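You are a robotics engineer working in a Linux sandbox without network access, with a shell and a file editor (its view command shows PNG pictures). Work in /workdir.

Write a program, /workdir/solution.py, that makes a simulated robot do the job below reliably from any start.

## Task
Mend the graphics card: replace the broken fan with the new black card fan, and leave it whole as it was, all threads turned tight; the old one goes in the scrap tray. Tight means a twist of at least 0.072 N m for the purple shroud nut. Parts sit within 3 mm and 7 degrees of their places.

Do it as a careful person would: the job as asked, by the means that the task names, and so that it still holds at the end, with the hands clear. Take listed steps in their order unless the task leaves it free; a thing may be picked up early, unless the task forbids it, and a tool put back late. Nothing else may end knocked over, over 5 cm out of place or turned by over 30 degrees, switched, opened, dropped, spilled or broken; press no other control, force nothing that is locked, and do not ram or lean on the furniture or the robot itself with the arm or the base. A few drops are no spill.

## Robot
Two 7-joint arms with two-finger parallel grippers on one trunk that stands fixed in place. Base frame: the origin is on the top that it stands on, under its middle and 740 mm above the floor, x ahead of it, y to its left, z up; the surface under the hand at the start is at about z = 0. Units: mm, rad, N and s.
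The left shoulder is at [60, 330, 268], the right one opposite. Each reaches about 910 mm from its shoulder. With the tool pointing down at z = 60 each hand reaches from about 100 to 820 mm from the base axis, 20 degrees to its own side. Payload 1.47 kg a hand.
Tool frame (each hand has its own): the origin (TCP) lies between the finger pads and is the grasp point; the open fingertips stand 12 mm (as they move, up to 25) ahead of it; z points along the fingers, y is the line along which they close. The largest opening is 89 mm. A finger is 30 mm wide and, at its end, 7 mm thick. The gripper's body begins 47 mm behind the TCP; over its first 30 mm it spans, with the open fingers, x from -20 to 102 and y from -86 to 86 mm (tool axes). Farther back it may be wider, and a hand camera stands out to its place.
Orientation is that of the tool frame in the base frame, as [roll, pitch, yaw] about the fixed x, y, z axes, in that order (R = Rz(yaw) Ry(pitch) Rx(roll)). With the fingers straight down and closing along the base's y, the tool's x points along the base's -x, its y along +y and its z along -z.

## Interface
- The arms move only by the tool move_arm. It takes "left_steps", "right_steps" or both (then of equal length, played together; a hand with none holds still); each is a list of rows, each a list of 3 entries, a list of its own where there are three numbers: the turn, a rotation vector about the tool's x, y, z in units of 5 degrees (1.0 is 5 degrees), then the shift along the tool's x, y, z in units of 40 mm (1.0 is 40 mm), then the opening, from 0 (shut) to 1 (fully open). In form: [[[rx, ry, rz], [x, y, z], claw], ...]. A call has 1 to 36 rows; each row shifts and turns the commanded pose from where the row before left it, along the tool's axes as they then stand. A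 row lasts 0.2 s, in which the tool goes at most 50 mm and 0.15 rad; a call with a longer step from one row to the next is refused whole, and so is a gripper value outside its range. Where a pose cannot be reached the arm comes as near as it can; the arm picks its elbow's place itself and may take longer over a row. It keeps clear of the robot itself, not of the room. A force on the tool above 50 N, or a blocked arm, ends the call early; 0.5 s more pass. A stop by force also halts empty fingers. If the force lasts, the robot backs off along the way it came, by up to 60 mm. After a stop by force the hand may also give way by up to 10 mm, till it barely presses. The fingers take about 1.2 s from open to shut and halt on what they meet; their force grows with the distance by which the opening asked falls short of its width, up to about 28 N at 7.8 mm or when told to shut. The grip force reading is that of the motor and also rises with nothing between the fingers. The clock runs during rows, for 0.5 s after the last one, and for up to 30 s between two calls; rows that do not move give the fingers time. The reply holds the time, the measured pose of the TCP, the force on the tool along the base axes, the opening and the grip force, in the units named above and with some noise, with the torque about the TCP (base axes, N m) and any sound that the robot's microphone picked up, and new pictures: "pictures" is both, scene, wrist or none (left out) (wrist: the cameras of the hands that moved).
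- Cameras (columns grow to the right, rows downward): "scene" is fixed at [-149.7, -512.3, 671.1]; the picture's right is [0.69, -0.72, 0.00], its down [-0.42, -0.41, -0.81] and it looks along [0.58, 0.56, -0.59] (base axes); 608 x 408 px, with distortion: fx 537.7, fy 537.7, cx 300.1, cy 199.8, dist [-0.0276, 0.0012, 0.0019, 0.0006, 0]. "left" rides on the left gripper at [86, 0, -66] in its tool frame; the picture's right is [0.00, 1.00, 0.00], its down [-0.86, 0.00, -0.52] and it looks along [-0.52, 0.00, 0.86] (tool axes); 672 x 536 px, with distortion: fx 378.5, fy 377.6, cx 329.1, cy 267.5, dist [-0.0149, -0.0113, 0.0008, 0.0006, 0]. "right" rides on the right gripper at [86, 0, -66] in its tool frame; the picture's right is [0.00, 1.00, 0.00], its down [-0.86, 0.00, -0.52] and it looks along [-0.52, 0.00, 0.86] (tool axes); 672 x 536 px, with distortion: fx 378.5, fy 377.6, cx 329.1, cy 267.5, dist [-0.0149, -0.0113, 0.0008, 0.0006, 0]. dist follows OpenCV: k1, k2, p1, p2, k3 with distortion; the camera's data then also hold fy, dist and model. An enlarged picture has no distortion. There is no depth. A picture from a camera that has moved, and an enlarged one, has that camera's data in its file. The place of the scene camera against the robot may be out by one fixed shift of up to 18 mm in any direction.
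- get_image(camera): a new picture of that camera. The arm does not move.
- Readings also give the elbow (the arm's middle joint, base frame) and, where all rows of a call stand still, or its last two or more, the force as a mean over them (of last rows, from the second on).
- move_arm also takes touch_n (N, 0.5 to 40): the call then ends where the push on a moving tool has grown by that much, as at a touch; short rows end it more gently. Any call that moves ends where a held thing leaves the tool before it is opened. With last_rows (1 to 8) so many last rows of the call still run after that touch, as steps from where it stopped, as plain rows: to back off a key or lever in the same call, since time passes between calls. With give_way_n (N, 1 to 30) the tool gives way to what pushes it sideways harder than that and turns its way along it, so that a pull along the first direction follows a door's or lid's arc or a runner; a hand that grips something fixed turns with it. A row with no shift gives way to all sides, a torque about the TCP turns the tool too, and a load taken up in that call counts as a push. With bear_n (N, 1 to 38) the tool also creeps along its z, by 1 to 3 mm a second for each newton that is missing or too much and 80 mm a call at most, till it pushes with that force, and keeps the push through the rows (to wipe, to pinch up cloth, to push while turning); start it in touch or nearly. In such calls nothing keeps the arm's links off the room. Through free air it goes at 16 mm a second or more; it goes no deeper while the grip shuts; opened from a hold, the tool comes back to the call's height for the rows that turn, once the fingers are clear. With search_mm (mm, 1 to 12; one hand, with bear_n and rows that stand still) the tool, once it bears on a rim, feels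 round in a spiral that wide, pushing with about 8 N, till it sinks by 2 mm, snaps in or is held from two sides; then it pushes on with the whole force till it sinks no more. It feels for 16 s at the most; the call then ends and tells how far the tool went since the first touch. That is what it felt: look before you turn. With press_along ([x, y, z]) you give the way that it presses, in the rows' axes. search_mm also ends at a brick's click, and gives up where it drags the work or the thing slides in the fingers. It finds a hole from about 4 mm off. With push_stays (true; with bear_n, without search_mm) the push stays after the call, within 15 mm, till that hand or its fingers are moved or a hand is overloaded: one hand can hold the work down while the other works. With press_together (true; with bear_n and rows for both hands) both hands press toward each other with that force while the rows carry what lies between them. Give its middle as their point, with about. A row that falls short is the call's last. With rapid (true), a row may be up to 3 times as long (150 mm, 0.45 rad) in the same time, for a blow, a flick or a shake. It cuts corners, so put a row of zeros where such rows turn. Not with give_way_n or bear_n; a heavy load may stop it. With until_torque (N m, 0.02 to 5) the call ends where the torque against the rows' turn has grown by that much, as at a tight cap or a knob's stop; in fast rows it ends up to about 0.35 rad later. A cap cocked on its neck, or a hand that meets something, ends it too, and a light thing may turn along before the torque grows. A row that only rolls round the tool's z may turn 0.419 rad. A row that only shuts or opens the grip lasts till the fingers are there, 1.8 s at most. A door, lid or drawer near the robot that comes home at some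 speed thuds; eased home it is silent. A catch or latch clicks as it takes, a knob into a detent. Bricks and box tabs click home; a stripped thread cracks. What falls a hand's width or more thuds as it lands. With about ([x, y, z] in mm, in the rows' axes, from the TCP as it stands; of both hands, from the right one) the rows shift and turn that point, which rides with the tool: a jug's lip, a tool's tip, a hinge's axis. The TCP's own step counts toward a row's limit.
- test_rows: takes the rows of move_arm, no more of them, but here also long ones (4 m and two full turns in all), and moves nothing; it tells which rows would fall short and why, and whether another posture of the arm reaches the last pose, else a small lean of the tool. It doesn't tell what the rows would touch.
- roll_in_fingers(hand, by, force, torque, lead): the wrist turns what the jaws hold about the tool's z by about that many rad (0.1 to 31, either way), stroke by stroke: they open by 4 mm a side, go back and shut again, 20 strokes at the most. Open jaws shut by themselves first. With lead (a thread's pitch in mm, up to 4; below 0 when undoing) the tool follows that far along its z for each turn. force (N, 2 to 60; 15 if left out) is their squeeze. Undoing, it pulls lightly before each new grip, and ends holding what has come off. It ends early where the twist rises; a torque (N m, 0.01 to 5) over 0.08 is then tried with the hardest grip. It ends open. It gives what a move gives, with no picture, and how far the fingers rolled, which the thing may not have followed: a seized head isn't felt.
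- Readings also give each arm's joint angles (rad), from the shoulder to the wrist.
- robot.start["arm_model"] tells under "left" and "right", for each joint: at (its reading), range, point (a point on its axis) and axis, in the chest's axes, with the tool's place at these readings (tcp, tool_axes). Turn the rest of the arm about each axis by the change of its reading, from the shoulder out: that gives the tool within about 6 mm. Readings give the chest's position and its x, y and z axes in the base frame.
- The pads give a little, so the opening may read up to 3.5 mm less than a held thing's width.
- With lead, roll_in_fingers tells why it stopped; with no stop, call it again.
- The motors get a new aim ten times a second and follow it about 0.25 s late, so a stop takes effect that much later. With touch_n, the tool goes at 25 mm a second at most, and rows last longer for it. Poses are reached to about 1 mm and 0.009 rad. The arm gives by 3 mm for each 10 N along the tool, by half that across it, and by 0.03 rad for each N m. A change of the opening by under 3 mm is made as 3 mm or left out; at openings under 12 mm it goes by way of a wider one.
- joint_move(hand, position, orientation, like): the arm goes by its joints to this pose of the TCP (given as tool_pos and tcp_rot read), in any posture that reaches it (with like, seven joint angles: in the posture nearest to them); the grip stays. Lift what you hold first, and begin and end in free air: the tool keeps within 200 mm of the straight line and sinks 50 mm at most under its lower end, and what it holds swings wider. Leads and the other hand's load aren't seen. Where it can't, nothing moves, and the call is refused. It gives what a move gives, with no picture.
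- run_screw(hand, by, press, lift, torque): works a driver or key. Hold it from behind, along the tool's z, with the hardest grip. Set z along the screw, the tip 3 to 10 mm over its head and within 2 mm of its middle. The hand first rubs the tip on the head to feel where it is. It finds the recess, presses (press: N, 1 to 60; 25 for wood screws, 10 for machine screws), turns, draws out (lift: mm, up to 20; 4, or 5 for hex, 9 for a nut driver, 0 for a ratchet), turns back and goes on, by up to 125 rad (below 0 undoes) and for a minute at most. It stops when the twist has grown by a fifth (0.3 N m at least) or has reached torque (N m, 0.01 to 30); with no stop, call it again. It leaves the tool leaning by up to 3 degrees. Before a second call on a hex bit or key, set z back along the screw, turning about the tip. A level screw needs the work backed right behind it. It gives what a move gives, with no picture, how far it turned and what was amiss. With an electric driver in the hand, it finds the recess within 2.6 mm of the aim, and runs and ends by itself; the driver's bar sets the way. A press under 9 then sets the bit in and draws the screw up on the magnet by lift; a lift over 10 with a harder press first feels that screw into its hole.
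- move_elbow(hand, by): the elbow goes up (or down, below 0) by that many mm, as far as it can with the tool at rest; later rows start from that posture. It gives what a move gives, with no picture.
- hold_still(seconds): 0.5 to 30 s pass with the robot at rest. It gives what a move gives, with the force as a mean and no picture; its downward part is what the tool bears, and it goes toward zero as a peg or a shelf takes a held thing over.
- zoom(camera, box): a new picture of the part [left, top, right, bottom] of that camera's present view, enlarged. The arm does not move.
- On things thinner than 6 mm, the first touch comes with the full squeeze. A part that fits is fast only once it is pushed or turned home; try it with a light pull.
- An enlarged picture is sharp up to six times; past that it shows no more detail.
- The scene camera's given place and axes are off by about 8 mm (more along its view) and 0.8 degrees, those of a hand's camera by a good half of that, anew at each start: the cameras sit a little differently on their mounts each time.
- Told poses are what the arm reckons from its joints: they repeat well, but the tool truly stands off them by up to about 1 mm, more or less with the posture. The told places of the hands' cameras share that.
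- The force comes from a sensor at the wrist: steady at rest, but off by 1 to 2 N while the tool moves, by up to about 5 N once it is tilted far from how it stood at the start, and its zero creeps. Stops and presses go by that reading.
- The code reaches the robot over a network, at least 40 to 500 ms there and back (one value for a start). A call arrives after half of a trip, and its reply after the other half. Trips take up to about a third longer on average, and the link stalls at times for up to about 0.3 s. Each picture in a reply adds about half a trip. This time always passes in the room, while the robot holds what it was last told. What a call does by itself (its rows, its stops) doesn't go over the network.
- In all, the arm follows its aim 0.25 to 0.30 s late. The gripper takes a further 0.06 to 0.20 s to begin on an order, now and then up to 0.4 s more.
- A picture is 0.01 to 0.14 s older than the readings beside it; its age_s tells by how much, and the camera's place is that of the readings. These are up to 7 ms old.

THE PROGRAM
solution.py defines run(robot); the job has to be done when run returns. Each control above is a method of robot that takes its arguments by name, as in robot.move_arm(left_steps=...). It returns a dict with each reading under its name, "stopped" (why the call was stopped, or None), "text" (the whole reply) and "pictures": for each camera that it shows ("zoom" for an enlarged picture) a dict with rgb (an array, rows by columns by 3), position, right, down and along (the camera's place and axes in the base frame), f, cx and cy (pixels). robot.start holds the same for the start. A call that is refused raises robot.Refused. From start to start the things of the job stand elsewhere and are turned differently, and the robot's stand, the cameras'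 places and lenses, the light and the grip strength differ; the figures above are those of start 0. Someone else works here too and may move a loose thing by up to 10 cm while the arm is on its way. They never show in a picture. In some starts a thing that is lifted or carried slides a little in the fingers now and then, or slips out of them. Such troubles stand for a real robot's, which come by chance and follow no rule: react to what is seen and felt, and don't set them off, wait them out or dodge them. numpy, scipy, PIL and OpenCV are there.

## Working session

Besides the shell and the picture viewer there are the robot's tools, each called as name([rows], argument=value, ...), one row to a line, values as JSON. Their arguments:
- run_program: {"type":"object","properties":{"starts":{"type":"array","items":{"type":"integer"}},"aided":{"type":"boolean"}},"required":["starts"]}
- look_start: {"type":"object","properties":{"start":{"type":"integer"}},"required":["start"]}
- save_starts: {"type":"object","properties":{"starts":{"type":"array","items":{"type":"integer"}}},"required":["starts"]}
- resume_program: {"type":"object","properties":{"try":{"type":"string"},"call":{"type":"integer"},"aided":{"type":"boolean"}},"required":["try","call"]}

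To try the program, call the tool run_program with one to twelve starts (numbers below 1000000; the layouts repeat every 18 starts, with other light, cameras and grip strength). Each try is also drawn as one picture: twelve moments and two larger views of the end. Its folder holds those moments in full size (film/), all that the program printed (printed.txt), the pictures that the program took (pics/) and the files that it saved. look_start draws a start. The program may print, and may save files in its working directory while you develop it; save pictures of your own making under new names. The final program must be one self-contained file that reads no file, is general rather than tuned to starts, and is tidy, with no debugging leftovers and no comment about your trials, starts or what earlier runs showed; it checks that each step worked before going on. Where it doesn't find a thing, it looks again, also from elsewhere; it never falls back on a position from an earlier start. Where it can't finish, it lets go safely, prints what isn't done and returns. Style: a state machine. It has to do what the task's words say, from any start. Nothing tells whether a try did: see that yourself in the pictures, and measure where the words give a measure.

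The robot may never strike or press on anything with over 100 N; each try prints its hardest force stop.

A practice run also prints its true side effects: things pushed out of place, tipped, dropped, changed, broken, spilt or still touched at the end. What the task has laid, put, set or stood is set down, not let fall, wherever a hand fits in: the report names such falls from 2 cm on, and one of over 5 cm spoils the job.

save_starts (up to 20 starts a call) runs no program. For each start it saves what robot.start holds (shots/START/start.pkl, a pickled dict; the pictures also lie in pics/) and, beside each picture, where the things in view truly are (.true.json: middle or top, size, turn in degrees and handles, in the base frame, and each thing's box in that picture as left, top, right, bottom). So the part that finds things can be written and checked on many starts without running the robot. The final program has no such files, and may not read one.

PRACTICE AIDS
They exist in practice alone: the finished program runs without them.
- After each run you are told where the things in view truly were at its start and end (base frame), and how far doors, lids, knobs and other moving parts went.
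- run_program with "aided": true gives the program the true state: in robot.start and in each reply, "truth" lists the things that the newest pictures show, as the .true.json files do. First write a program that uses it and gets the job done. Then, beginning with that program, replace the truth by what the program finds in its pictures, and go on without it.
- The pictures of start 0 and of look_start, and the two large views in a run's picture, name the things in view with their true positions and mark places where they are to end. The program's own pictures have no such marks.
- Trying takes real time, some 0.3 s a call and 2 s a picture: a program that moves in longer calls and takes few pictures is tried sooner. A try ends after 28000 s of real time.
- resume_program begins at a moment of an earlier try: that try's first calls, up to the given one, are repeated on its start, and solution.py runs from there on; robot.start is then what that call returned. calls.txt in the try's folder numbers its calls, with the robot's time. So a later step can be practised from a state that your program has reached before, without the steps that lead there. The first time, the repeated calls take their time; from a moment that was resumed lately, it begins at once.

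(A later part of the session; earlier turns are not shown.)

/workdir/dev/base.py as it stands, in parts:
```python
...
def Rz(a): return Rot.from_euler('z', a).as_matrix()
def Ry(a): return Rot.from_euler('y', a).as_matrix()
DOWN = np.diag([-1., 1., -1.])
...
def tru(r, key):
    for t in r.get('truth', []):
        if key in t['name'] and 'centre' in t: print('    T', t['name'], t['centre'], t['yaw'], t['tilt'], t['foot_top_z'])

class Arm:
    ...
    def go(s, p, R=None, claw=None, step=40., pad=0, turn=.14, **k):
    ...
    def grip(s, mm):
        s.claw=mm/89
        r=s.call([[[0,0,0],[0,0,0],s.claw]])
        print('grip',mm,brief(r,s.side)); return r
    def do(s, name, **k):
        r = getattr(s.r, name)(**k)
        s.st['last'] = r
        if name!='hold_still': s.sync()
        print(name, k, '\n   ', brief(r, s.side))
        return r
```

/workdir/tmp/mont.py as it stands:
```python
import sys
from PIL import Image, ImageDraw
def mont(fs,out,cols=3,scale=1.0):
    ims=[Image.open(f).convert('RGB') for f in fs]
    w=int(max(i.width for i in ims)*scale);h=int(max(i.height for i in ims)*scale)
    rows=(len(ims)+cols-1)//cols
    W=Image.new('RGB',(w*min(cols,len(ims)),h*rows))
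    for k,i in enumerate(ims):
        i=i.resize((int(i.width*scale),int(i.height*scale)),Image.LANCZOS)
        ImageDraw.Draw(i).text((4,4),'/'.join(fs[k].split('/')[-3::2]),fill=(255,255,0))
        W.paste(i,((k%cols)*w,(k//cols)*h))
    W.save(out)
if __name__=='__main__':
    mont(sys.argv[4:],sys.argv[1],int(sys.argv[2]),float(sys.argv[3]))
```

```bash
cd /workdir; sed -n 62,72p runs/005_start0/calls.txt; cat dev/base.py > solution.py; cat >> solution.py <<'E'

def run(robot):
    st={'last':robot.start}
    A=Arm(robot,'right',st); A.claw=0
    print(A.p)
    R=A.R
    A.go([350.8,-177.2,88],R,pad=2)
    r=A.go([350.8,-177.2,70],R,step=1,touch_n=3)
    tru(robot.get_image(camera='right'),'nut')
    robot.zoom(camera='right',box=[260,270,420,410])
    for k in range(4):
        r=A.do('roll_in_fingers',hand='right',by=31,lead=1.0,torque=0.1)
        tru(robot.get_image(camera='right'),'nut')
        if r['stopped']: break
    robot.zoom(camera='right',box=[260,270,420,410])
E
```

```text
62 116.1 s get_image
63 116.4 s get_image
64 190.7 s roll_in_fingers
65 190.9 s get_image
66 263.4 s roll_in_fingers
67 263.6 s get_image
68 265.1 s move_arm
69 265.3 s get_image
70 265.6 s zoom
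71 266.5 s move_arm
72 267.5 s move_arm
```

resume_program(try="005_start0", call=70, aided=true)

```text
start 0: the program ran to its end; ended at 405 s after 9 calls; force stops 0; side effects: none; picture: runs/008_start0/film.png
truly, at the start (base frame, mm): black card fan middle [330.0, -64.0, 36.0], turned -90.0 degrees; black card fan middle [430.0, -196.0, 6.0], turned 92.0 degrees; white fan shroud middle [330.0, -100.0, 45.0], turned -90.0 degrees; purple shroud nut middle [309.0, -24.0, 52.0], turned -90.0 degrees; purple shroud nut middle [351.0, -24.0, 52.0], turned -90.0 degrees; purple shroud nut middle [309.0, -176.0, 52.0], turned -90.0 degrees; purple shroud nut middle [351.0, -176.0, 52.0], turned -90.0 degrees; broken fan middle [330.0, -136.0, 36.0], turned -90.0 degrees; scrap tray top [315.0, 130.0, 4.0], turned -90.0 degrees; scrap tray middle [315.0, 130.0, 12.0], turned -90.0 degrees; twin fan card middle [330.0, -100.0, 34.0], turned -90.0 degrees; graphics card leaflet middle [610.0, -208.0, 133.0], turned -95.0 degrees; blue controller card middle [390.0, 363.0, 36.0], turned -90.0 degrees; yellow backup module middle [280.0, 345.0, 20.0], turned -90.0 degrees
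truly, at the end (base frame, mm): black card fan middle [329.0, -65.0, 36.0], turned -90.0 degrees; black card fan middle [430.0, -196.0, 6.0], turned 92.0 degrees; white fan shroud middle [330.0, -100.0, 45.0], turned -90.0 degrees; purple shroud nut middle [351.0, -24.0, 52.0], turned -90.0 degrees; purple shroud nut middle [309.0, -176.0, 52.0], turned -90.0 degrees; purple shroud nut middle [351.0, -176.0, 52.0], turned -56.0 degrees; broken fan middle [330.0, -136.0, 36.0], turned -90.0 degrees; scrap tray top [315.0, 130.0, 4.0], turned -90.0 degrees; twin fan card middle [330.0, -100.0, 34.0], turned -90.0 degrees; graphics card leaflet middle [610.0, -208.0, 133.0], turned -95.0 degrees; blue controller card middle [390.0, 363.0, 36.0], turned -90.0 degrees; yellow backup module middle [280.0, 345.0, 20.0], turned -90.0 degrees; scrap tray middle [315.0, 130.0, 12.0], turned -90.0 degrees; black cage fan middle [290.0, 415.0, 22.0], turned -90.0 degrees; white air filter middle [365.0, 460.0, 35.0], turned -90.0 degrees; white air filter middle [415.0, 460.0, 35.0], turned -90.0 degrees
[ 351.3 -178.1  112.4]
right go [ 350.8 -177.2   88. ] {} -> [ 350.9 -176.4   88.3] [0. 0. 0.] F [-0.01, 0.04, -0.4] [0.02, -0.04, 0.0] op 16.0 27.5 None t 266.9
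right go [ 350.8 -177.2   70. ] {'touch_n': 3} -> [ 350.5 -176.5   77.8] [0. 0. 0.] F [0.0, -0.5, 0.5] [0.03, 0.0, -0.01] op 16.0 27.9 stopped in row 13 (right hand): the force on the tool changed by as much as was asked; the commanded pose now lies on the row's line, as far along as the tool got t 270.2
    T purple shroud nut [309.0, -23.0, 52.0] -90.0 0 [45.0, 58.0]
    T purple shroud nut [351.0, -23.0, 52.0] -90.0 0 [45.0, 58.0]
    T purple shroud nut [309.0, -175.0, 52.0] -90.0 0 [45.0, 58.0]
    T purple shroud nut [351.0, -175.0, 56.0] -42.0 0 [49.0, 62.0]
roll_in_fingers {'hand': 'right', 'by': 31, 'lead': 1.0, 'torque': 0.1} 
    clock: 335.3 | tool_pos: [350.6, -176.3, 74.8] | tcp_rot: [3.14, 0.007, -1.41] | contact_force: [-0.2, -0.1, 0.2] | mean force: [-0.13, 0.02, 0.23] | moment: [0.03, -0.03, 0.0] | opening: 24.8 | gripper_force: 0.1 | joint angles: [0.239, -0.182, 0.257, 2.737, 0.098, 0.583, 1.82] | fingers rolled: 21.118 | strokes: 7
    T purple shroud nut [309.0, -24.0, 52.0] -90.0 0 [45.0, 58.0]
    T purple shroud nut [351.0, -24.0, 52.0] -90.0 0 [45.0, 58.0]
    T purple shroud nut [309.0, -176.0, 52.0] -90.0 0 [45.0, 58.0]
    T purple shroud nut [351.0, -176.0, 54.0] -174.0 0 [47.0, 60.0]
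roll_in_fingers {'hand': 'right', 'by': 31, 'lead': 1.0, 'torque': 0.1} 
    clock: 404.7 | tool_pos: [350.8, -176.0, 72.6] | tcp_rot: [3.138, 0.021, -1.363] | contact_force: [-0.4, 0.1, 0.0] | mean force: [-0.38, 0.01, 0.01] | moment: [-0.02, -0.06, -0.01] | opening: 25.2 | gripper_force: 0.1 | joint angles: [-0.178, -0.213, 0.693, 2.733, 0.283, 0.59, 1.63] | fingers rolled: 16.424 | strokes: 8 | stopped: the twist at the wrist rose to the torque asked for
    T purple shroud nut [309.0, -24.0, 52.0] -90.0 0 [45.0, 58.0]
    T purple shroud nut [351.0, -24.0, 52.0] -90.0 0 [45.0, 58.0]
    T purple shroud nut [309.0, -176.0, 52.0] -90.0 0 [45.0, 58.0]
    T purple shroud nut [351.0, -176.0, 52.0] -56.0 0 [45.0, 58.0]
```

```bash
cd /workdir; d=$(ls -d runs/*|tail -1); cat $d/printed.txt; ls $d/pics
```

```text
[ 351.3 -178.1  112.4]
right go [ 350.8 -177.2   88. ] {} -> [ 350.9 -176.4   88.3] [0. 0. 0.] F [-0.01, 0.04, -0.4] [0.02, -0.04, 0.0] op 16.0 27.5 None t 266.9
right go [ 350.8 -177.2   70. ] {'touch_n': 3} -> [ 350.5 -176.5   77.8] [0. 0. 0.] F [0.0, -0.5, 0.5] [0.03, 0.0, -0.01] op 16.0 27.9 stopped in row 13 (right hand): the force on the tool changed by as much as was asked; the commanded pose now lies on the row's line, as far along as the tool got t 270.2
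    T purple shroud nut [309.0, -23.0, 52.0] -90.0 0 [45.0, 58.0]
    T purple shroud nut [351.0, -23.0, 52.0] -90.0 0 [45.0, 58.0]
    T purple shroud nut [309.0, -175.0, 52.0] -90.0 0 [45.0, 58.0]
    T purple shroud nut [351.0, -175.0, 56.0] -42.0 0 [49.0, 62.0]
roll_in_fingers {'hand': 'right', 'by': 31, 'lead': 1.0, 'torque': 0.1} 
    clock: 335.3 | tool_pos: [350.6, -176.3, 74.8] | tcp_rot: [3.14, 0.007, -1.41] | contact_force: [-0.2, -0.1, 0.2] | mean force: [-0.13, 0.02, 0.23] | moment: [0.03, -0.03, 0.0] | opening: 24.8 | gripper_force: 0.1 | joint angles: [0.239, -0.182, 0.257, 2.737, 0.098, 0.583, 1.82] | fingers rolled: 21.118 | strokes: 7
    T purple shroud nut [309.0, -24.0, 52.0] -90.0 0 [45.0, 58.0]
    T purple shroud nut [351.0, -24.0, 52.0] -90.0 0 [45.0, 58.0]
    T purple shroud nut [309.0, -176.0, 52.0] -90.0 0 [45.0, 58.0]
    T purple shroud nut [351.0, -176.0, 54.0] -174.0 0 [47.0, 60.0]
roll_in_fingers {'hand': 'right', 'by': 31, 'lead': 1.0, 'torque': 0.1} 
    clock: 404.7 | tool_pos: [350.8, -176.0, 72.6] | tcp_rot: [3.138, 0.021, -1.363] | contact_force: [-0.4, 0.1, 0.0] | mean force: [-0.38, 0.01, 0.01] | moment: [-0.02, -0.06, -0.01] | opening: 25.2 | gripper_force: 0.1 | joint angles: [-0.178, -0.213, 0.693, 2.733, 0.283, 0.59, 1.63] | fingers rolled: 16.424 | strokes: 8 | stopped: the twist at the wrist rose to the torque asked for
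    T purple shroud nut [309.0, -24.0, 52.0] -90.0 0 [45.0, 58.0]
    T purple shroud nut [351.0, -24.0, 52.0] -90.0 0 [45.0, 58.0]
    T purple shroud nut [309.0, -176.0, 52.0] -90.0 0 [45.0, 58.0]
    T purple shroud nut [351.0, -176.0, 52.0] -56.0 0 [45.0, 58.0]
090_zoom.json
090_zoom.png
093_right.json
093_right.png
094_zoom.json
094_zoom.png
097_right.json
097_right.png
100_right.json
100_right.png
101_zoom.json
101_zoom.png
```

```bash
cd /workdir; cat dev/base.py > solution.py; cat >> solution.py <<'E'

def undo(robot,A,x,y):
    A.go([x,y,100],Rz(-2.4)@DOWN,claw=26/89,turn=.14)
    A.go([x,y,72],step=10,pad=2,touch_n=8)
    z=72
    for k in range(14):
        A.grip(0)
        z+=0.7*3/6.283
        A.go([x,y,z],Rz(.6)@DOWN,turn=.41,pad=1)
        if k in (0,5,10,11,12,13): tru(robot.get_image(camera='right'),'nut')
        if k==13: break
        A.grip(25)
        A.go([x,y,z],Rz(-2.4)@DOWN,turn=.41,pad=1)
    r=A.go([x,y,z+12],step=1,touch_n=6)
    tru(robot.get_image(camera='right'),'nut')
    A.go([x,y,100],DOWN)

def run(robot):
    st={'last':robot.start}
    A=Arm(robot,'right',st); L=Arm(robot,'left',st)
    L.go([300,420,380],DOWN)
    A.go([330,-150,150],DOWN)
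    spots=[(330,-290),(280,-290),(330,-340),(280,-340)]
    for (x,y),s in zip([(351,-176),(309,-176),(351,-24),(309,-24)],spots):
        undo(robot,A,x,y)
        A.go([*s,100],DOWN)
        A.go([*s,35],DOWN)
        A.go([*s,20],DOWN,step=1.5,touch_n=2)
        A.grip(30)
        A.go([*s,100],DOWN)
        tru(robot.get_image(camera='right'),'nut')
E
```

```text
(no output)
```

run_program(starts=[0], aided=true)

```text
start 0: the program ran to its end; ended at 513 s after 286 calls; force stops 0; side effects: none; picture: runs/009_start0/film.png
truly, at the start (base frame, mm): black card fan middle [330.0, -64.0, 36.0], turned -90.0 degrees; black card fan middle [430.0, -196.0, 6.0], turned 92.0 degrees; white fan shroud middle [330.0, -100.0, 45.0], turned -90.0 degrees; purple shroud nut middle [309.0, -24.0, 52.0], turned -90.0 degrees; purple shroud nut middle [351.0, -24.0, 52.0], turned -90.0 degrees; purple shroud nut middle [309.0, -176.0, 52.0], turned -90.0 degrees; purple shroud nut middle [351.0, -176.0, 52.0], turned -90.0 degrees; broken fan middle [330.0, -136.0, 36.0], turned -90.0 degrees; scrap tray top [315.0, 130.0, 4.0], turned -90.0 degrees; scrap tray middle [315.0, 130.0, 12.0], turned -90.0 degrees; twin fan card middle [330.0, -100.0, 34.0], turned -90.0 degrees; graphics card leaflet middle [610.0, -208.0, 133.0], turned -95.0 degrees; blue controller card middle [390.0, 363.0, 36.0], turned -90.0 degrees; yellow backup module middle [280.0, 345.0, 20.0], turned -90.0 degrees
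truly, at the end (base frame, mm): black card fan middle [330.0, -64.0, 36.0], turned -90.0 degrees; black card fan middle [430.0, -196.0, 6.0], turned 92.0 degrees; white fan shroud middle [330.0, -100.0, 45.0], turned -90.0 degrees; purple shroud nut middle [280.0, -340.0, 7.0], turned 115.0 degrees; purple shroud nut middle [329.0, -340.0, 7.0], turned 119.0 degrees; purple shroud nut middle [280.0, -290.0, 7.0], turned 110.0 degrees; purple shroud nut middle [329.0, -290.0, 7.0], turned 120.0 degrees; broken fan middle [330.0, -136.0, 36.0], turned -90.0 degrees; scrap tray top [315.0, 130.0, 4.0], turned -90.0 degrees; twin fan card middle [330.0, -100.0, 34.0], turned -90.0 degrees; graphics card leaflet middle [610.0, -208.0, 133.0], turned -95.0 degrees; white air filter middle [365.0, 460.0, 35.0], turned -90.0 degrees; blue controller card middle [390.0, 363.0, 36.0], turned -90.0 degrees; black cage fan middle [290.0, 415.0, 22.0], turned -90.0 degrees; black cage fan middle [235.0, 415.0, 22.0], turned -90.0 degrees; black cage fan middle [290.0, 490.0, 22.0], turned -90.0 degrees
01] | opening: 15.2 | gripper_force: 27.6 | joint angles: [0.436, 0.035, 0.447, 2.515, -0.024, 0.593, 0.168] | right joints allow a turn about the tool's z of: [2.793, -3.142]
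right go [309.  -24.   76.7] {} -> [309.2 -24.1  72.3] [-0.002  0.002 -0.003] F [-0.3, 0.0, 0.2] [0.01, -0.06, 0.0] op 15.2 28.2 None t 498.9
    T purple shroud nut [309.0, -25.0, 56.0] 155.0 0 [49.0, 63.0]
    T purple shroud nut [329.0, -340.0, 7.0] 119.0 0 [0.0, 13.0]
    T purple shroud nut [280.0, -290.0, 7.0] 110.0 0 [0.0, 13.0]
    T purple shroud nut [329.0, -290.0, 7.0] 120.0 0 [0.0, 13.0]
right go [309.  -24.   88.7] {'touch_n': 6} -> [309.  -24.4  85. ] [-0.002  0.004 -0.001] F [-0.3, 0.0, 0.1] [0.0, -0.04, -0.01] op 15.2 28.0 None t 502.2
    T purple shroud nut [309.0, -25.0, 68.0] 155.0 0 [62.0, 75.0]
    T purple shroud nut [329.0, -340.0, 7.0] 119.0 0 [0.0, 13.0]
    T purple shroud nut [280.0, -290.0, 7.0] 110.0 0 [0.0, 13.0]
    T purple shroud nut [329.0, -290.0, 7.0] 120.0 0 [0.0, 13.0]
right go [309. -24. 100.] {} -> [309.3 -23.9  95.5] [-0.002 -0.     0.002] F [-0.4, 0.2, 0.0] [-0.03, -0.06, 0.0] op 15.2 27.1 None t 504.2
right go [ 280. -340.  100.] {} -> [ 281.  -340.3   95.3] [-0.002  0.    -0.   ] F [-0.3, 0.0, 0.3] [0.0, -0.05, 0.0] op 15.2 28.5 None t 507.4
right go [ 280. -340.   35.] {} -> [ 280.4 -339.5   30.8] [-0.002  0.    -0.   ] F [-0.3, -0.1, 0.4] [0.01, -0.04, 0.01] op 15.2 28.4 None t 508.5
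right go [ 280. -340.   20.] {'touch_n': 2} -> [ 280.2 -339.9   25.4] [-0.002  0.    -0.   ] F [-0.4, 0.2, 0.8] [0.0, -0.06, 0.0] op 15.2 27.7 stopped in row 6 (right hand): the force on the tool changed by as much as was asked; the commanded pose now lies on the row's line, as far along as the tool got t 510.5
grip 30 clock: 511.6 | tool_pos: [280.2, -339.9, 25.3] | tcp_rot: [3.14, 0.0, 3.142] | contact_force: [-0.3, 0.0, 0.3] | mean force: [-0.29, 0.03, 0.36] | moment: [0.0, -0.04, 0.0] | opening: 30.0 | gripper_force: 0.0 | joint angles: [0.328, -0.394, -0.565, 3.101, -0.513, 0.429, -2.869] | right joints allow a turn about the tool's z of: [5.236, -0.698]
right go [ 280. -340.  100.] {} -> [ 280.4 -340.2   99.7] [-0.002 -0.002 -0.   ] F [-0.6, -0.1, 0.4] [0.0, -0.09, -0.01] op 30.0 0.0 None t 512.7
    T purple shroud nut [280.0, -340.0, 7.0] 115.0 0 [0.0, 13.0]
    T purple shroud nut [329.0, -340.0, 7.0] 119.0 0 [0.0, 13.0]
    T purple shroud nut [280.0, -290.0, 7.0] 110.0 0 [0.0, 13.0]
    T purple shroud nut [329.0, -290.0, 7.0] 120.0 0 [0.0, 13.0]
```

```bash
cd /workdir; d=$(ls -d runs/*|tail -1); grep -v "^grip" $d/printed.txt | cut -c1-200 | head -90
```

```text
left go [300. 420. 380.] {} -> [300.6 419.5 379.6] [-0.001 -0.     0.001] F [-0.2, -0.1, -0.1] [0.02, -0.03, 0.01] op 88.8 0.0 None t 3.5
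right go [ 330. -150.  150.] {} -> [ 330.3 -149.8  150. ] [0.004 0.    0.001] F [-0.3, -0.1, -0.1] [0.02, -0.04, 0.0] op 88.8 0.0 None t 5.2
right go [ 351. -176.  100.] {} -> [ 350.5 -176.5   99.4] [ 0.004 -0.002  0.004] F [0.2, 0.0, 0.0] [-0.01, 0.04, 0.0] op 26.0 0.1 None t 9.4
right go [ 351. -176.   72.] {'touch_n': 8} -> [ 351.3 -176.1   72.1] [ 0.004 -0.002 -0.   ] F [-0.02, -0.05, -0.06] [0.02, -0.01, 0.0] op 26.0 0.2 None t 11.7
right go [ 351.  -176.    72.3] {} -> [ 351.4 -175.9   72.5] [ 0.004 -0.002 -0.009] F [-1.1, -1.0, 3.5] [0.03, 0.03, -0.01] op 16.0 28.2 None t 15.5
    T purple shroud nut [309.0, -24.0, 52.0] -90.0 0 [45.0, 58.0]
    T purple shroud nut [351.0, -24.0, 52.0] -90.0 0 [45.0, 58.0]
    T purple shroud nut [309.0, -176.0, 52.0] -90.0 0 [45.0, 58.0]
    T purple shroud nut [351.0, -176.0, 52.0] 82.0 0 [46.0, 59.0]
right go [ 351.  -176.    72.3] {} -> [ 350.9 -176.2   71.9] [ 0.004 -0.002  0.004] F [0.0, 0.0, -0.2] [0.0, 0.0, 0.0] op 24.8 0.0 None t 19.7
right go [ 351.  -176.    72.7] {} -> [ 351.2 -175.7   72.2] [ 0.002  0.002 -0.004] F [0.3, -0.2, 0.2] [0.03, 0.01, 0.0] op 16.0 27.8 None t 23.7
right go [ 351.  -176.    72.7] {} -> [ 351.3 -176.1   71.9] [0.004 0.    0.005] F [0.2, -0.2, -0.1] [0.02, 0.02, 0.01] op 24.8 0.1 None t 27.6
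right go [ 351. -176.   73.] {} -> [ 350.8 -176.2   72.2] [ 0.002 -0.002  0.001] F [0.0, -0.5, 0.2] [-0.01, 0.0, 0.01] op 15.6 27.8 None t 31.6
right go [ 351. -176.   73.] {} -> [ 351.2 -176.2   71.5] [ 0.004 -0.002  0.002] F [0.0, -0.3, -0.1] [0.04, 0.01, 0.0] op 25.2 0.0 None t 35.4
right go [ 351.  -176.    73.3] {} -> [ 351.3 -176.    71.9] [ 0.002  0.002 -0.003] F [0.2, 0.0, 0.1] [-0.01, -0.01, 0.01] op 14.8 27.9 None t 39.5
right go [ 351.  -176.    73.3] {} -> [ 351.  -176.3   72. ] [0.004 0.    0.002] F [0.1, -0.2, 0.1] [0.02, 0.02, 0.0] op 24.8 0.1 None t 43.3
right go [ 351.  -176.    73.7] {} -> [ 350.8 -176.    72.4] [ 0.004 -0.002 -0.001] F [0.2, -0.3, 0.2] [0.02, 0.02, 0.02] op 15.2 27.7 None t 47.3
right go [ 351.  -176.    73.7] {} -> [ 350.9 -175.8   71.8] [ 0.     0.002 -0.   ] F [0.0, -0.1, -0.3] [0.02, 0.0, 0.0] op 25.2 0.1 None t 51.1
right go [ 351. -176.   74.] {} -> [ 350.5 -176.1   72.2] [-0.     0.002  0.001] F [0.3, -0.4, -0.2] [0.03, 0.03, -0.01] op 15.6 28.4 None t 55.1
    T purple shroud nut [309.0, -24.0, 52.0] -90.0 0 [45.0, 58.0]
    T purple shroud nut [351.0, -24.0, 52.0] -90.0 0 [45.0, 58.0]
    T purple shroud nut [309.0, -176.0, 52.0] -90.0 0 [45.0, 58.0]
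    T purple shroud nut [351.0, -176.0, 54.0] -138.0 0 [47.0, 60.0]
right go [ 351. -176.   74.] {} -> [ 351.  -175.9   71.9] [0.002 0.    0.002] F [0.0, 0.0, -0.1] [0.0, 0.01, 0.01] op 24.4 0.1 None t 59.3
right go [ 351.  -176.    74.3] {} -> [ 350.7 -176.    72.2] [ 0.002 -0.    -0.002] F [0.1, -0.5, 0.2] [0.05, -0.01, 0.0] op 16.0 27.9 None t 63.3
right go [ 351.  -176.    74.3] {} -> [ 350.9 -176.1   72. ] [ 0.004 -0.002 -0.   ] F [-0.2, 0.0, 0.0] [0.01, -0.01, 0.0] op 24.8 0.1 None t 67.2
right go [ 351.  -176.    74.7] {} -> [ 351.  -176.    72.3] [ 0.     0.004 -0.004] F [-0.2, 0.1, 0.4] [0.02, -0.02, 0.01] op 15.6 27.8 None t 71.0
right go [ 351.  -176.    74.7] {} -> [ 350.8 -175.9   71.7] [0.002 0.    0.006] F [0.0, 0.0, 0.1] [-0.01, 0.01, 0.0] op 24.4 0.1 None t 74.9
right go [ 351. -176.   75.] {} -> [ 350.6 -175.9   72. ] [0.002 0.    0.001] F [0.1, -0.2, 0.3] [-0.04, -0.03, 0.01] op 15.2 28.0 None t 78.7
right go [ 351. -176.   75.] {} -> [ 351.  -175.7   72. ] [ 0.004 -0.002  0.002] F [0.0, -0.1, 0.0] [0.02, 0.0, 0.0] op 24.8 0.1 None t 82.6
right go [ 351.  -176.    75.3] {} -> [ 350.6 -175.9   72.3] [0.002 0.002 0.001] F [0.0, -0.4, 0.2] [0.0, -0.01, 0.01] op 14.8 28.2 None t 86.4
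right go [ 351.  -176.    75.3] {} -> [ 351.  -176.3   72.2] [0.004 0.002 0.002] F [-0.1, 0.1, -0.2] [-0.01, -0.02, 0.0] op 24.8 0.2 None t 90.0
right go [ 351.  -176.    75.7] {} -> [ 350.5 -175.3   72.4] [ 0.002  0.002 -0.006] F [-1.2, -0.4, 3.2] [-0.05, 0.02, -0.02] op 15.6 27.9 None t 94.0
    T purple shroud nut [309.0, -24.0, 52.0] -90.0 0 [45.0, 58.0]
    T purple shroud nut [351.0, -24.0, 52.0] -90.0 0 [45.0, 58.0]
    T purple shroud nut [309.0, -176.0, 52.0] -90.0 0 [45.0, 58.0]
    T purple shroud nut [351.0, -176.0, 55.0] 2.0 0 [49.0, 62.0]
right go [ 351.  -176.    75.7] {} -> [ 350.8 -176.1   72. ] [0.004 0.    0.004] F [-0.1, 0.0, -0.1] [0.01, -0.01, 0.0] op 25.2 0.0 None t 97.9
right go [ 351. -176.   76.] {} -> [ 351.1 -175.8   72.3] [0.002 0.    0.001] F [-0.1, 0.3, 0.2] [-0.03, -0.03, 0.01] op 16.0 27.5 None t 101.9
    T purple shroud nut [309.0, -24.0, 52.0] -90.0 0 [45.0, 58.0]
    T purple shroud nut [351.0, -24.0, 52.0] -90.0 0 [45.0, 58.0]
    T purple shroud nut [309.0, -176.0, 52.0] -90.0 0 [45.0, 58.0]
    T purple shroud nut [351.0, -176.0, 56.0] 174.0 0 [49.0, 62.0]
right go [ 351. -176.   76.] {} -> [ 350.9 -176.5   71.6] [ 0.002 -0.002  0.002] F [-0.2, 0.0, -0.1] [0.0, -0.03, 0.0] op 24.4 0.0 None t 106.2
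right go [ 351.  -176.    76.3] {} -> [ 350.6 -175.9   71.8] [ 0.001 -0.002 -0.004] F [0.2, 0.2, -0.1] [0.0, 0.02, 0.0] op 16.0 28.3 None t 110.3
    T purple shroud nut [309.0, -24.0, 52.0] -90.0 0 [45.0, 58.0]
    T purple shroud nut [351.0, -24.0, 52.0] -90.0 0 [45.0, 58.0]
    T purple shroud nut [309.0, -176.0, 52.0] -90.0 0 [45.0, 58.0]
    T purple shroud nut [350.0, -176.0, 56.0] -14.0 0 [49.0, 62.0]
right go [ 351.  -176.    76.3] {} -> [ 350.5 -176.2   71.7] [ 0.002 -0.003 -0.001] F [-0.2, 0.1, -0.1] [-0.01, -0.03, 0.0] op 24.8 0.1 None t 114.2
right go [ 351.  -176.    76.7] {} -> [ 350.6 -175.7   71.8] [-0.004  0.002 -0.001] F [0.4, -0.1, -0.4] [0.03, -0.01, 0.0] op 15.6 28.0 None t 118.3
    T purple shroud nut [309.0, -24.0, 52.0] -90.0 0 [45.0, 58.0]
    T purple shroud nut [351.0, -24.0, 52.0] -90.0 0 [45.0, 58.0]
    T purple shroud nut [309.0, -176.0, 52.0] -90.0 0 [45.0, 58.0]
    T purple shroud nut [350.0, -176.0, 56.0] 158.0 0 [49.0, 63.0]
right go [ 351.  -176.    88.7] {'touch_n': 6} -> [ 350.7 -176.5   84.1] [-0.004  0.002  0.001] F [-0.1, -0.1, -0.5] [0.01, -0.01, 0.0] op 15.6 27.8 None t 121.7
    T purple shroud nut [309.0, -24.0, 52.0] -90.0 0 [45.0, 58.0]
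    T purple shroud nut [351.0, -24.0, 52.0] -90.0 0 [45.0, 58.0]
    T purple shroud nut [309.0, -176.0, 52.0] -90.0 0 [45.0, 58.0]
    T purple shroud nut [350.0, -177.0, 68.0] 158.0 0 [62.0, 75.0]
right go [ 351. -176.  100.] {} -> [ 351.2 -175.8   95.1] [-0.002  0.    -0.002] F [0.0, -0.1, -0.5] [0.01, -0.01, 0.0] op 15.6 28.1 None t 123.8
right go [ 330. -290.  100.] {} -> [ 329.5 -290.3   95.2] [-0.002  0.    -0.002] F [-0.1, 0.2, -0.2] [-0.02, -0.01, -0.01] op 15.6 27.8 None t 125.2
right go [ 330. -290.   35.] {} -> [ 329.8 -289.9   30.3] [-0.004  0.    -0.002] F [-0.1, -0.3, -0.4] [0.04, -0.02, 0.0] op 15.6 27.8 None t 126.4
right go [ 330. -290.   20.] {'touch_n': 2} -> [ 329.6 -290.2   25.5] [-0.002  0.    -0.004] F [-0.2, -0.3, 0.3] [0.0, 0.0, 0.0] op 15.6 28.1 stopped in row 5 (right hand): the force on the tool chang
right go [ 330. -290.  100.] {} -> [ 330.2 -289.7   99.5] [-0.004 -0.004 -0.002] F [-0.1, -0.1, -0.5] [0.01, -0.02, -0.01] op 30.4 0.1 None t 130.6
    T purple shroud nut [309.0, -24.0, 52.0] -90.0 0 [45.0, 58.0]
    T purple shroud nut [351.0, -24.0, 52.0] -90.0 0 [45.0, 58.0]
    T purple shroud nut [309.0, -176.0, 52.0] -90.0 0 [45.0, 58.0]
    T purple shroud nut [329.0, -290.0, 7.0] 120.0 0 [0.0, 13.0]
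right go [ 309. -176.  100.] {} -> [ 308.8 -175.9   99.4] [-0.004  0.002 -0.   ] F [0.0, -0.3, -0.3] [0.04, -0.01, 0.0] op 26.4 0.1 None t 135.1
right go [ 309. -176.   72.] {'touch_n': 8} -> [ 308.3 -176.2   72. ] [-0.002  0.004 -0.001] F [-0.05, -0.11, -0.46] [0.02, -0.02, 0.0] op 26.4 0.1 None t 137.4
right go [ 309.  -176.    72.3] {} -> [ 309.3 -175.5   72.4] [-0.002  0.002 -0.001] F [1.2, 1.9, 2.1] [-0.01, 0.02, 0.02] op 16.0 28.3 None t 141.7
    T purple shroud nut [309.0, -24.0, 52.0] -90.0 0 [45.0, 58.0]
    T purple shroud nut [351.0, -24.0, 52.0] -90.0 0 [45.0, 58.0]
    T purple shroud nut [309.0, -176.0, 52.0] 82.0 0 [46.0, 59.0]
    T purple shroud nut [329.0, -290.0, 7.0] 120.0 0 [0.0, 13.0]
right go [ 309.  -176.    72.3] {} -> [ 309.  -176.    71.8] [0.    0.    0.004] F [0.1, -0.1, -0.2] [0.02, 0.01, 0.0] op 24.8 0.1 None t 145.8
right go [ 309.  -176.    72.7] {} -> [ 308.6 -176.2   72.1] [ 0.001 -0.    -0.003] F [0.0, -0.2, -0.1] [0.01, 0.02, 0.01] op 16.0 27.7 None t 149.9
right go [ 309.  -176.    72.7] {} -> [ 309.1 -176.    72. ] [0.004 0.    0.006] F [0.0, -0.2, -0.3] [0.04, -0.01, -0.01] op 24.8 0.1 None t 153.7
right go [ 309. -176.   73.] {} -> [ 308.7 -175.8   72.5] [-0.002  0.002 -0.004] F [-1.0, -0.9, 2.4] [-0.01, 0.02, 0.0] op 15.6 27.8 None t 157.7
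right go [ 309. -176.   73.] {} -> [ 308.9 -176.3   71.9] [0.002 0.002 0.004] F [0.1, -0.1, -0.3] [0.02, 0.01, 0.0] op 24.4 0.0 None t 161.3
right go [ 309.  -176.    73.3] {} -> [ 308.7 -175.3   72.2] [ 0.002 -0.    -0.001] F [-0.1, 0.1, -0.4] [0.0, -0.02, 0.01] op 14.8 27.9 None t 165.1
right go [ 309.  -176.    73.3] {} -> [ 308.7 -175.9   71.8] [0.004 0.002 0.004] F [0.1, -0.1, -0.3] [0.02, 0.01, 0.0] op 24.8 0.1 None t 168.9
right go [ 309.  -176.    73.7] {} -> [ 308.9 -175.5   72.1] [ 0.002 -0.    -0.004] F [0.1, -0.2, -0.1] [0.03, 0.0, 0.01] op 15.2 27.6 None t 172.9
right go [ 309.  -176.    73.7] {} -> [ 308.8 -176.    71.8] [0.006 0.    0.004] F [-0.2, -0.1, -0.3] [0.02, -0.03, 0.0] op 25.2 0.1 None t 176.8
right go [ 309. -176.   74.] {} -> [ 308.8 -175.8   72.1] [-0.     0.    -0.003] F [0.1, -0.5, -0.2] [0.04, -0.01, 0.0] op 15.6 27.7 None t 180.8
    T purple shroud nut [309.0, -24.0, 52.0] -90.0 0 [45.0, 58.0]
    T purple shroud nut [351.0, -24.0, 52.0] -90.0 0 [45.0, 58.0]
    T purple shroud nut [309.0, -176.0, 54.0] -138.0 0 [47.0, 60.0]
    T purple shroud nut [329.0, -290.0, 7.0] 120.0 0 [0.0, 13.0]
```

```bash
cd /workdir; cat dev/base.py > solution.py; cat >> solution.py <<'E'

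def shot(robot,key=None,*boxes):
    r=robot.get_image(camera='right')
    if key: tru(r,key)
    for b in boxes: robot.zoom(camera='right',box=b)

def run(robot):
    st={'last':robot.start}
    A=Arm(robot,'right',st); L=Arm(robot,'left',st)
    shot(robot,None,[220,100,460,300])
    A.go([330,-100,120],DOWN,claw=40/89,pad=2)
    shot(robot,None,[90,200,290,360],[390,200,590,360])
    A.go([330,-100,72],step=10,touch_n=5)
    A.grip(0)
    shot(robot,'shroud',[240,230,440,390])
    A.go([330,-100,90],step=1.5,touch_n=8)
    shot(robot,'shroud')
    A.go([330,-100,125])
    shot(robot,'shroud')
    A.go([225,-100,125])
    A.go([225,-100,50])
    A.go([225,-100,20],step=1.5,touch_n=2)
    shot(robot,'shroud')
    A.grip(40)
    A.go([225,-100,120],pad=2)
    shot(robot,'shroud')
    A.go([330,-100,120],claw=1,pad=2)
    shot(robot,'fan',[90,160,340,360],[330,160,580,360])
    Y=Rz(-np.pi/2)@DOWN
    A.go([330,-136,120],Y,claw=66/89,pad=2)
    shot(robot,'fan',[220,200,440,380])
    A.go([330,-136,57],step=10,touch_n=5)
    A.grip(0)
    shot(robot,'broken')
    A.go([330,-136,70],step=1.5,touch_n=8)
    A.go([330,-136,110])
    shot(robot,'broken')
    A.go([315,130,110])
    A.go([315,130,40])
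    A.go([315,130,15],step=1.5,touch_n=2)
    shot(robot,'broken')
    A.grip(64)
    A.go([315,130,120],pad=2)
    shot(robot,'broken')
    A.go([330,-136,110],Y,claw=1,pad=2)
    shot(robot,None,[220,200,440,380])
    A.go([330,-136,110],DOWN,claw=1,pad=2)
    shot(robot,None,[220,200,440,380])
    Rv=Ry(np.radians(31))@DOWN
    A.go(np.array([330,-136,200])-Rv@np.array([86,0,-66]),Rv,pad=2)
    shot(robot,None,[230,187,430,347])
E
```

```text
(no output)
```

resume_program(try="009_start0", call=286, aided=true)

```text
start 0: the program crashed; ended at 530 s after 17 calls; force stops 0; side effects: none; picture: runs/010_start0/film.png
truly, at the start (base frame, mm): black card fan middle [330.0, -64.0, 36.0], turned -90.0 degrees; black card fan middle [430.0, -196.0, 6.0], turned 92.0 degrees; white fan shroud middle [330.0, -100.0, 45.0], turned -90.0 degrees; purple shroud nut middle [309.0, -24.0, 52.0], turned -90.0 degrees; purple shroud nut middle [351.0, -24.0, 52.0], turned -90.0 degrees; purple shroud nut middle [309.0, -176.0, 52.0], turned -90.0 degrees; purple shroud nut middle [351.0, -176.0, 52.0], turned -90.0 degrees; broken fan middle [330.0, -136.0, 36.0], turned -90.0 degrees; scrap tray top [315.0, 130.0, 4.0], turned -90.0 degrees; scrap tray middle [315.0, 130.0, 12.0], turned -90.0 degrees; twin fan card middle [330.0, -100.0, 34.0], turned -90.0 degrees; graphics card leaflet middle [610.0, -208.0, 133.0], turned -95.0 degrees; blue controller card middle [390.0, 363.0, 36.0], turned -90.0 degrees; yellow backup module middle [280.0, 345.0, 20.0], turned -90.0 degrees
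truly, at the end (base frame, mm): black card fan middle [330.0, -64.0, 36.0], turned -90.0 degrees; black card fan middle [430.0, -196.0, 6.0], turned 92.0 degrees; white fan shroud middle [220.0, -96.0, 10.0], turned -89.0 degrees; purple shroud nut middle [280.0, -340.0, 7.0], turned 115.0 degrees; purple shroud nut middle [329.0, -340.0, 7.0], turned 119.0 degrees; purple shroud nut middle [280.0, -290.0, 7.0], turned 110.0 degrees; purple shroud nut middle [329.0, -290.0, 7.0], turned 120.0 degrees; broken fan middle [330.0, -136.0, 36.0], turned -90.0 degrees; scrap tray top [315.0, 130.0, 4.0], turned -90.0 degrees; twin fan card middle [330.0, -100.0, 34.0], turned -90.0 degrees; scrap tray middle [315.0, 130.0, 12.0], turned -90.0 degrees; white air filter middle [365.0, 460.0, 35.0], turned -90.0 degrees; blue controller card middle [390.0, 363.0, 36.0], turned -90.0 degrees; black cage fan middle [290.0, 415.0, 22.0], turned -90.0 degrees; black cage fan middle [235.0, 415.0, 22.0], turned -90.0 degrees; black cage fan middle [290.0, 490.0, 22.0], turned -90.0 degrees
 T white fan shroud [330.0, -100.0, 45.0] -90.0 0 [35.0, 54.0]
    T purple shroud nut [280.0, -340.0, 7.0] 115.0 0 [0.0, 13.0]
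    T purple shroud nut [329.0, -340.0, 7.0] 119.0 0 [0.0, 13.0]
    T purple shroud nut [280.0, -290.0, 7.0] 110.0 0 [0.0, 13.0]
    T purple shroud nut [329.0, -290.0, 7.0] 120.0 0 [0.0, 13.0]
right go [ 330. -100.   90.] {'touch_n': 8} -> [ 330.3 -100.1   90.1] [-0.002  0.    -0.   ] F [0.0, 0.1, -0.1] [-0.02, 0.01, 0.0] op 12.0 28.1 None t 525.7
    T white fan shroud [329.0, -100.0, 63.0] -90.0 0 [53.0, 73.0]
    T purple shroud nut [280.0, -340.0, 7.0] 115.0 0 [0.0, 13.0]
    T purple shroud nut [329.0, -340.0, 7.0] 119.0 0 [0.0, 13.0]
    T purple shroud nut [280.0, -290.0, 7.0] 110.0 0 [0.0, 13.0]
    T purple shroud nut [329.0, -290.0, 7.0] 120.0 0 [0.0, 13.0]
right go [ 330. -100.  125.] {} -> [ 330.  -100.3  125.1] [-0.002  0.    -0.   ] F [-0.1, 0.1, 0.1] [-0.02, -0.03, -0.01] op 12.0 27.7 None t 526.9
    T white fan shroud [329.0, -100.0, 97.0] -90.0 0 [88.0, 107.0]
    T purple shroud nut [280.0, -340.0, 7.0] 115.0 0 [0.0, 13.0]
    T purple shroud nut [329.0, -340.0, 7.0] 119.0 0 [0.0, 13.0]
    T purple shroud nut [280.0, -290.0, 7.0] 110.0 0 [0.0, 13.0]
    T purple shroud nut [329.0, -290.0, 7.0] 120.0 0 [0.0, 13.0]
right go [ 225. -100.  125.] {} -> [224.8 -99.7 124.9] [-0.002  0.    -0.   ] F [0.1, -0.1, 0.4] [0.01, 0.0, 0.0] op 10.0 17.5 None t 528.5
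right go [ 225. -100.   50.] {} -> [ 224.7 -100.1  115.1] [-0.002  0.002 -0.   ] F [-0.2, -0.2, 0.3] [0.03, -0.03, 0.0] op 0.0 21.2 stopped in row 1 (right hand): the held thing left the tool; the commanded pose is now the measured one t 529.2
Traceback (most recent call last):
  File "solution.py", line 85, in run
    A.go([225,-100,20],step=1.5,touch_n=2)
    ~~~~^^^^^^^^^^^^^^^^^^^^^^^^^^^^^^^^^^
  File "solution.py", line 45, in go
    r = s.call(s.rows(p, R, s.claw, step, turn)+[[[0,0,0],[0,0,0],s.claw]]*pad, **k)
  File "solution.py", line 38, in call
    r = s.r.move_arm(**{s.side+'_steps': rows}, **k)
Refused: the rows must be a list of 1 to 36 entries
```

```bash
cd /workdir; d=$(ls -d runs/*|tail -1); cat $d/printed.txt | cut -c1-220; ls $d/pics/*.png
```

```text
right go [ 330. -100.  120.] {} -> [330.6 -99.5 120.2] [-0.002 -0.     0.   ] F [0.02, 0.54, 0.32] [0.01, -0.03, 0.0] op 40.0 0.1 None t 516.3
right go [ 330. -100.   72.] {'touch_n': 5} -> [ 330.9 -100.2   72. ] [-0.002  0.002 -0.   ] F [-0.1, 0.0, 0.2] [0.0, -0.03, 0.0] op 40.0 0.1 None t 519.8
grip 0 clock: 521.3 | tool_pos: [331.0, -100.1, 72.1] | tcp_rot: [3.14, 0.0, 3.142] | contact_force: [-0.1, 0.1, 0.3] | mean force: [-0.15, -0.07, 0.3] | moment: [0.0, -0.02, 0.0] | opening: 12.0 | gripper_force: 28.1 | 
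    T white fan shroud [330.0, -100.0, 45.0] -90.0 0 [35.0, 54.0]
    T purple shroud nut [280.0, -340.0, 7.0] 115.0 0 [0.0, 13.0]
    T purple shroud nut [329.0, -340.0, 7.0] 119.0 0 [0.0, 13.0]
    T purple shroud nut [280.0, -290.0, 7.0] 110.0 0 [0.0, 13.0]
    T purple shroud nut [329.0, -290.0, 7.0] 120.0 0 [0.0, 13.0]
right go [ 330. -100.   90.] {'touch_n': 8} -> [ 330.3 -100.1   90.1] [-0.002  0.    -0.   ] F [0.0, 0.1, -0.1] [-0.02, 0.01, 0.0] op 12.0 28.1 None t 525.7
    T white fan shroud [329.0, -100.0, 63.0] -90.0 0 [53.0, 73.0]
    T purple shroud nut [280.0, -340.0, 7.0] 115.0 0 [0.0, 13.0]
    T purple shroud nut [329.0, -340.0, 7.0] 119.0 0 [0.0, 13.0]
    T purple shroud nut [280.0, -290.0, 7.0] 110.0 0 [0.0, 13.0]
    T purple shroud nut [329.0, -290.0, 7.0] 120.0 0 [0.0, 13.0]
right go [ 330. -100.  125.] {} -> [ 330.  -100.3  125.1] [-0.002  0.    -0.   ] F [-0.1, 0.1, 0.1] [-0.02, -0.03, -0.01] op 12.0 27.7 None t 526.9
    T white fan shroud [329.0, -100.0, 97.0] -90.0 0 [88.0, 107.0]
    T purple shroud nut [280.0, -340.0, 7.0] 115.0 0 [0.0, 13.0]
    T purple shroud nut [329.0, -340.0, 7.0] 119.0 0 [0.0, 13.0]
    T purple shroud nut [280.0, -290.0, 7.0] 110.0 0 [0.0, 13.0]
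    T purple shroud nut [329.0, -290.0, 7.0] 120.0 0 [0.0, 13.0]
right go [ 225. -100.  125.] {} -> [224.8 -99.7 124.9] [-0.002  0.    -0.   ] F [0.1, -0.1, 0.4] [0.01, 0.0, 0.0] op 10.0 17.5 None t 528.5
right go [ 225. -100.   50.] {} -> [ 224.7 -100.1  115.1] [-0.002  0.002 -0.   ] F [-0.2, -0.2, 0.3] [0.03, -0.03, 0.0] op 0.0 21.2 stopped in row 1 (right hand): the held thing left the tool; the commanded pose is now t
Traceback (most recent call last):
  File "solution.py", line 85, in run
    A.go([225,-100,20],step=1.5,touch_n=2)
    ~~~~^^^^^^^^^^^^^^^^^^^^^^^^^^^^^^^^^^
  File "solution.py", line 45, in go
    r = s.call(s.rows(p, R, s.claw, step, turn)+[[[0,0,0],[0,0,0],s.claw]]*pad, **k)
  File "solution.py", line 38, in call
    r = s.r.move_arm(**{s.side+'_steps': rows}, **k)
Refused: the rows must be a list of 1 to 36 entries
runs/010_start0/pics/333_right.png
runs/010_start0/pics/334_right.png
runs/010_start0/pics/335_zoom.png
runs/010_start0/pics/337_right.png
runs/010_start0/pics/338_zoom.png
runs/010_start0/pics/339_zoom.png
runs/010_start0/pics/342_right.png
runs/010_start0/pics/343_zoom.png
runs/010_start0/pics/345_right.png
runs/010_start0/pics/347_right.png
```

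```bash
cd /workdir; d=runs/010_start0/pics; python3 tmp/mont.py tmp/m.png 3 1 $d/335_zoom.png $d/337_right.png $d/338_zoom.png $d/342_right.png $d/343_zoom.png $d/347_right.png
```

```text
(no output)
```

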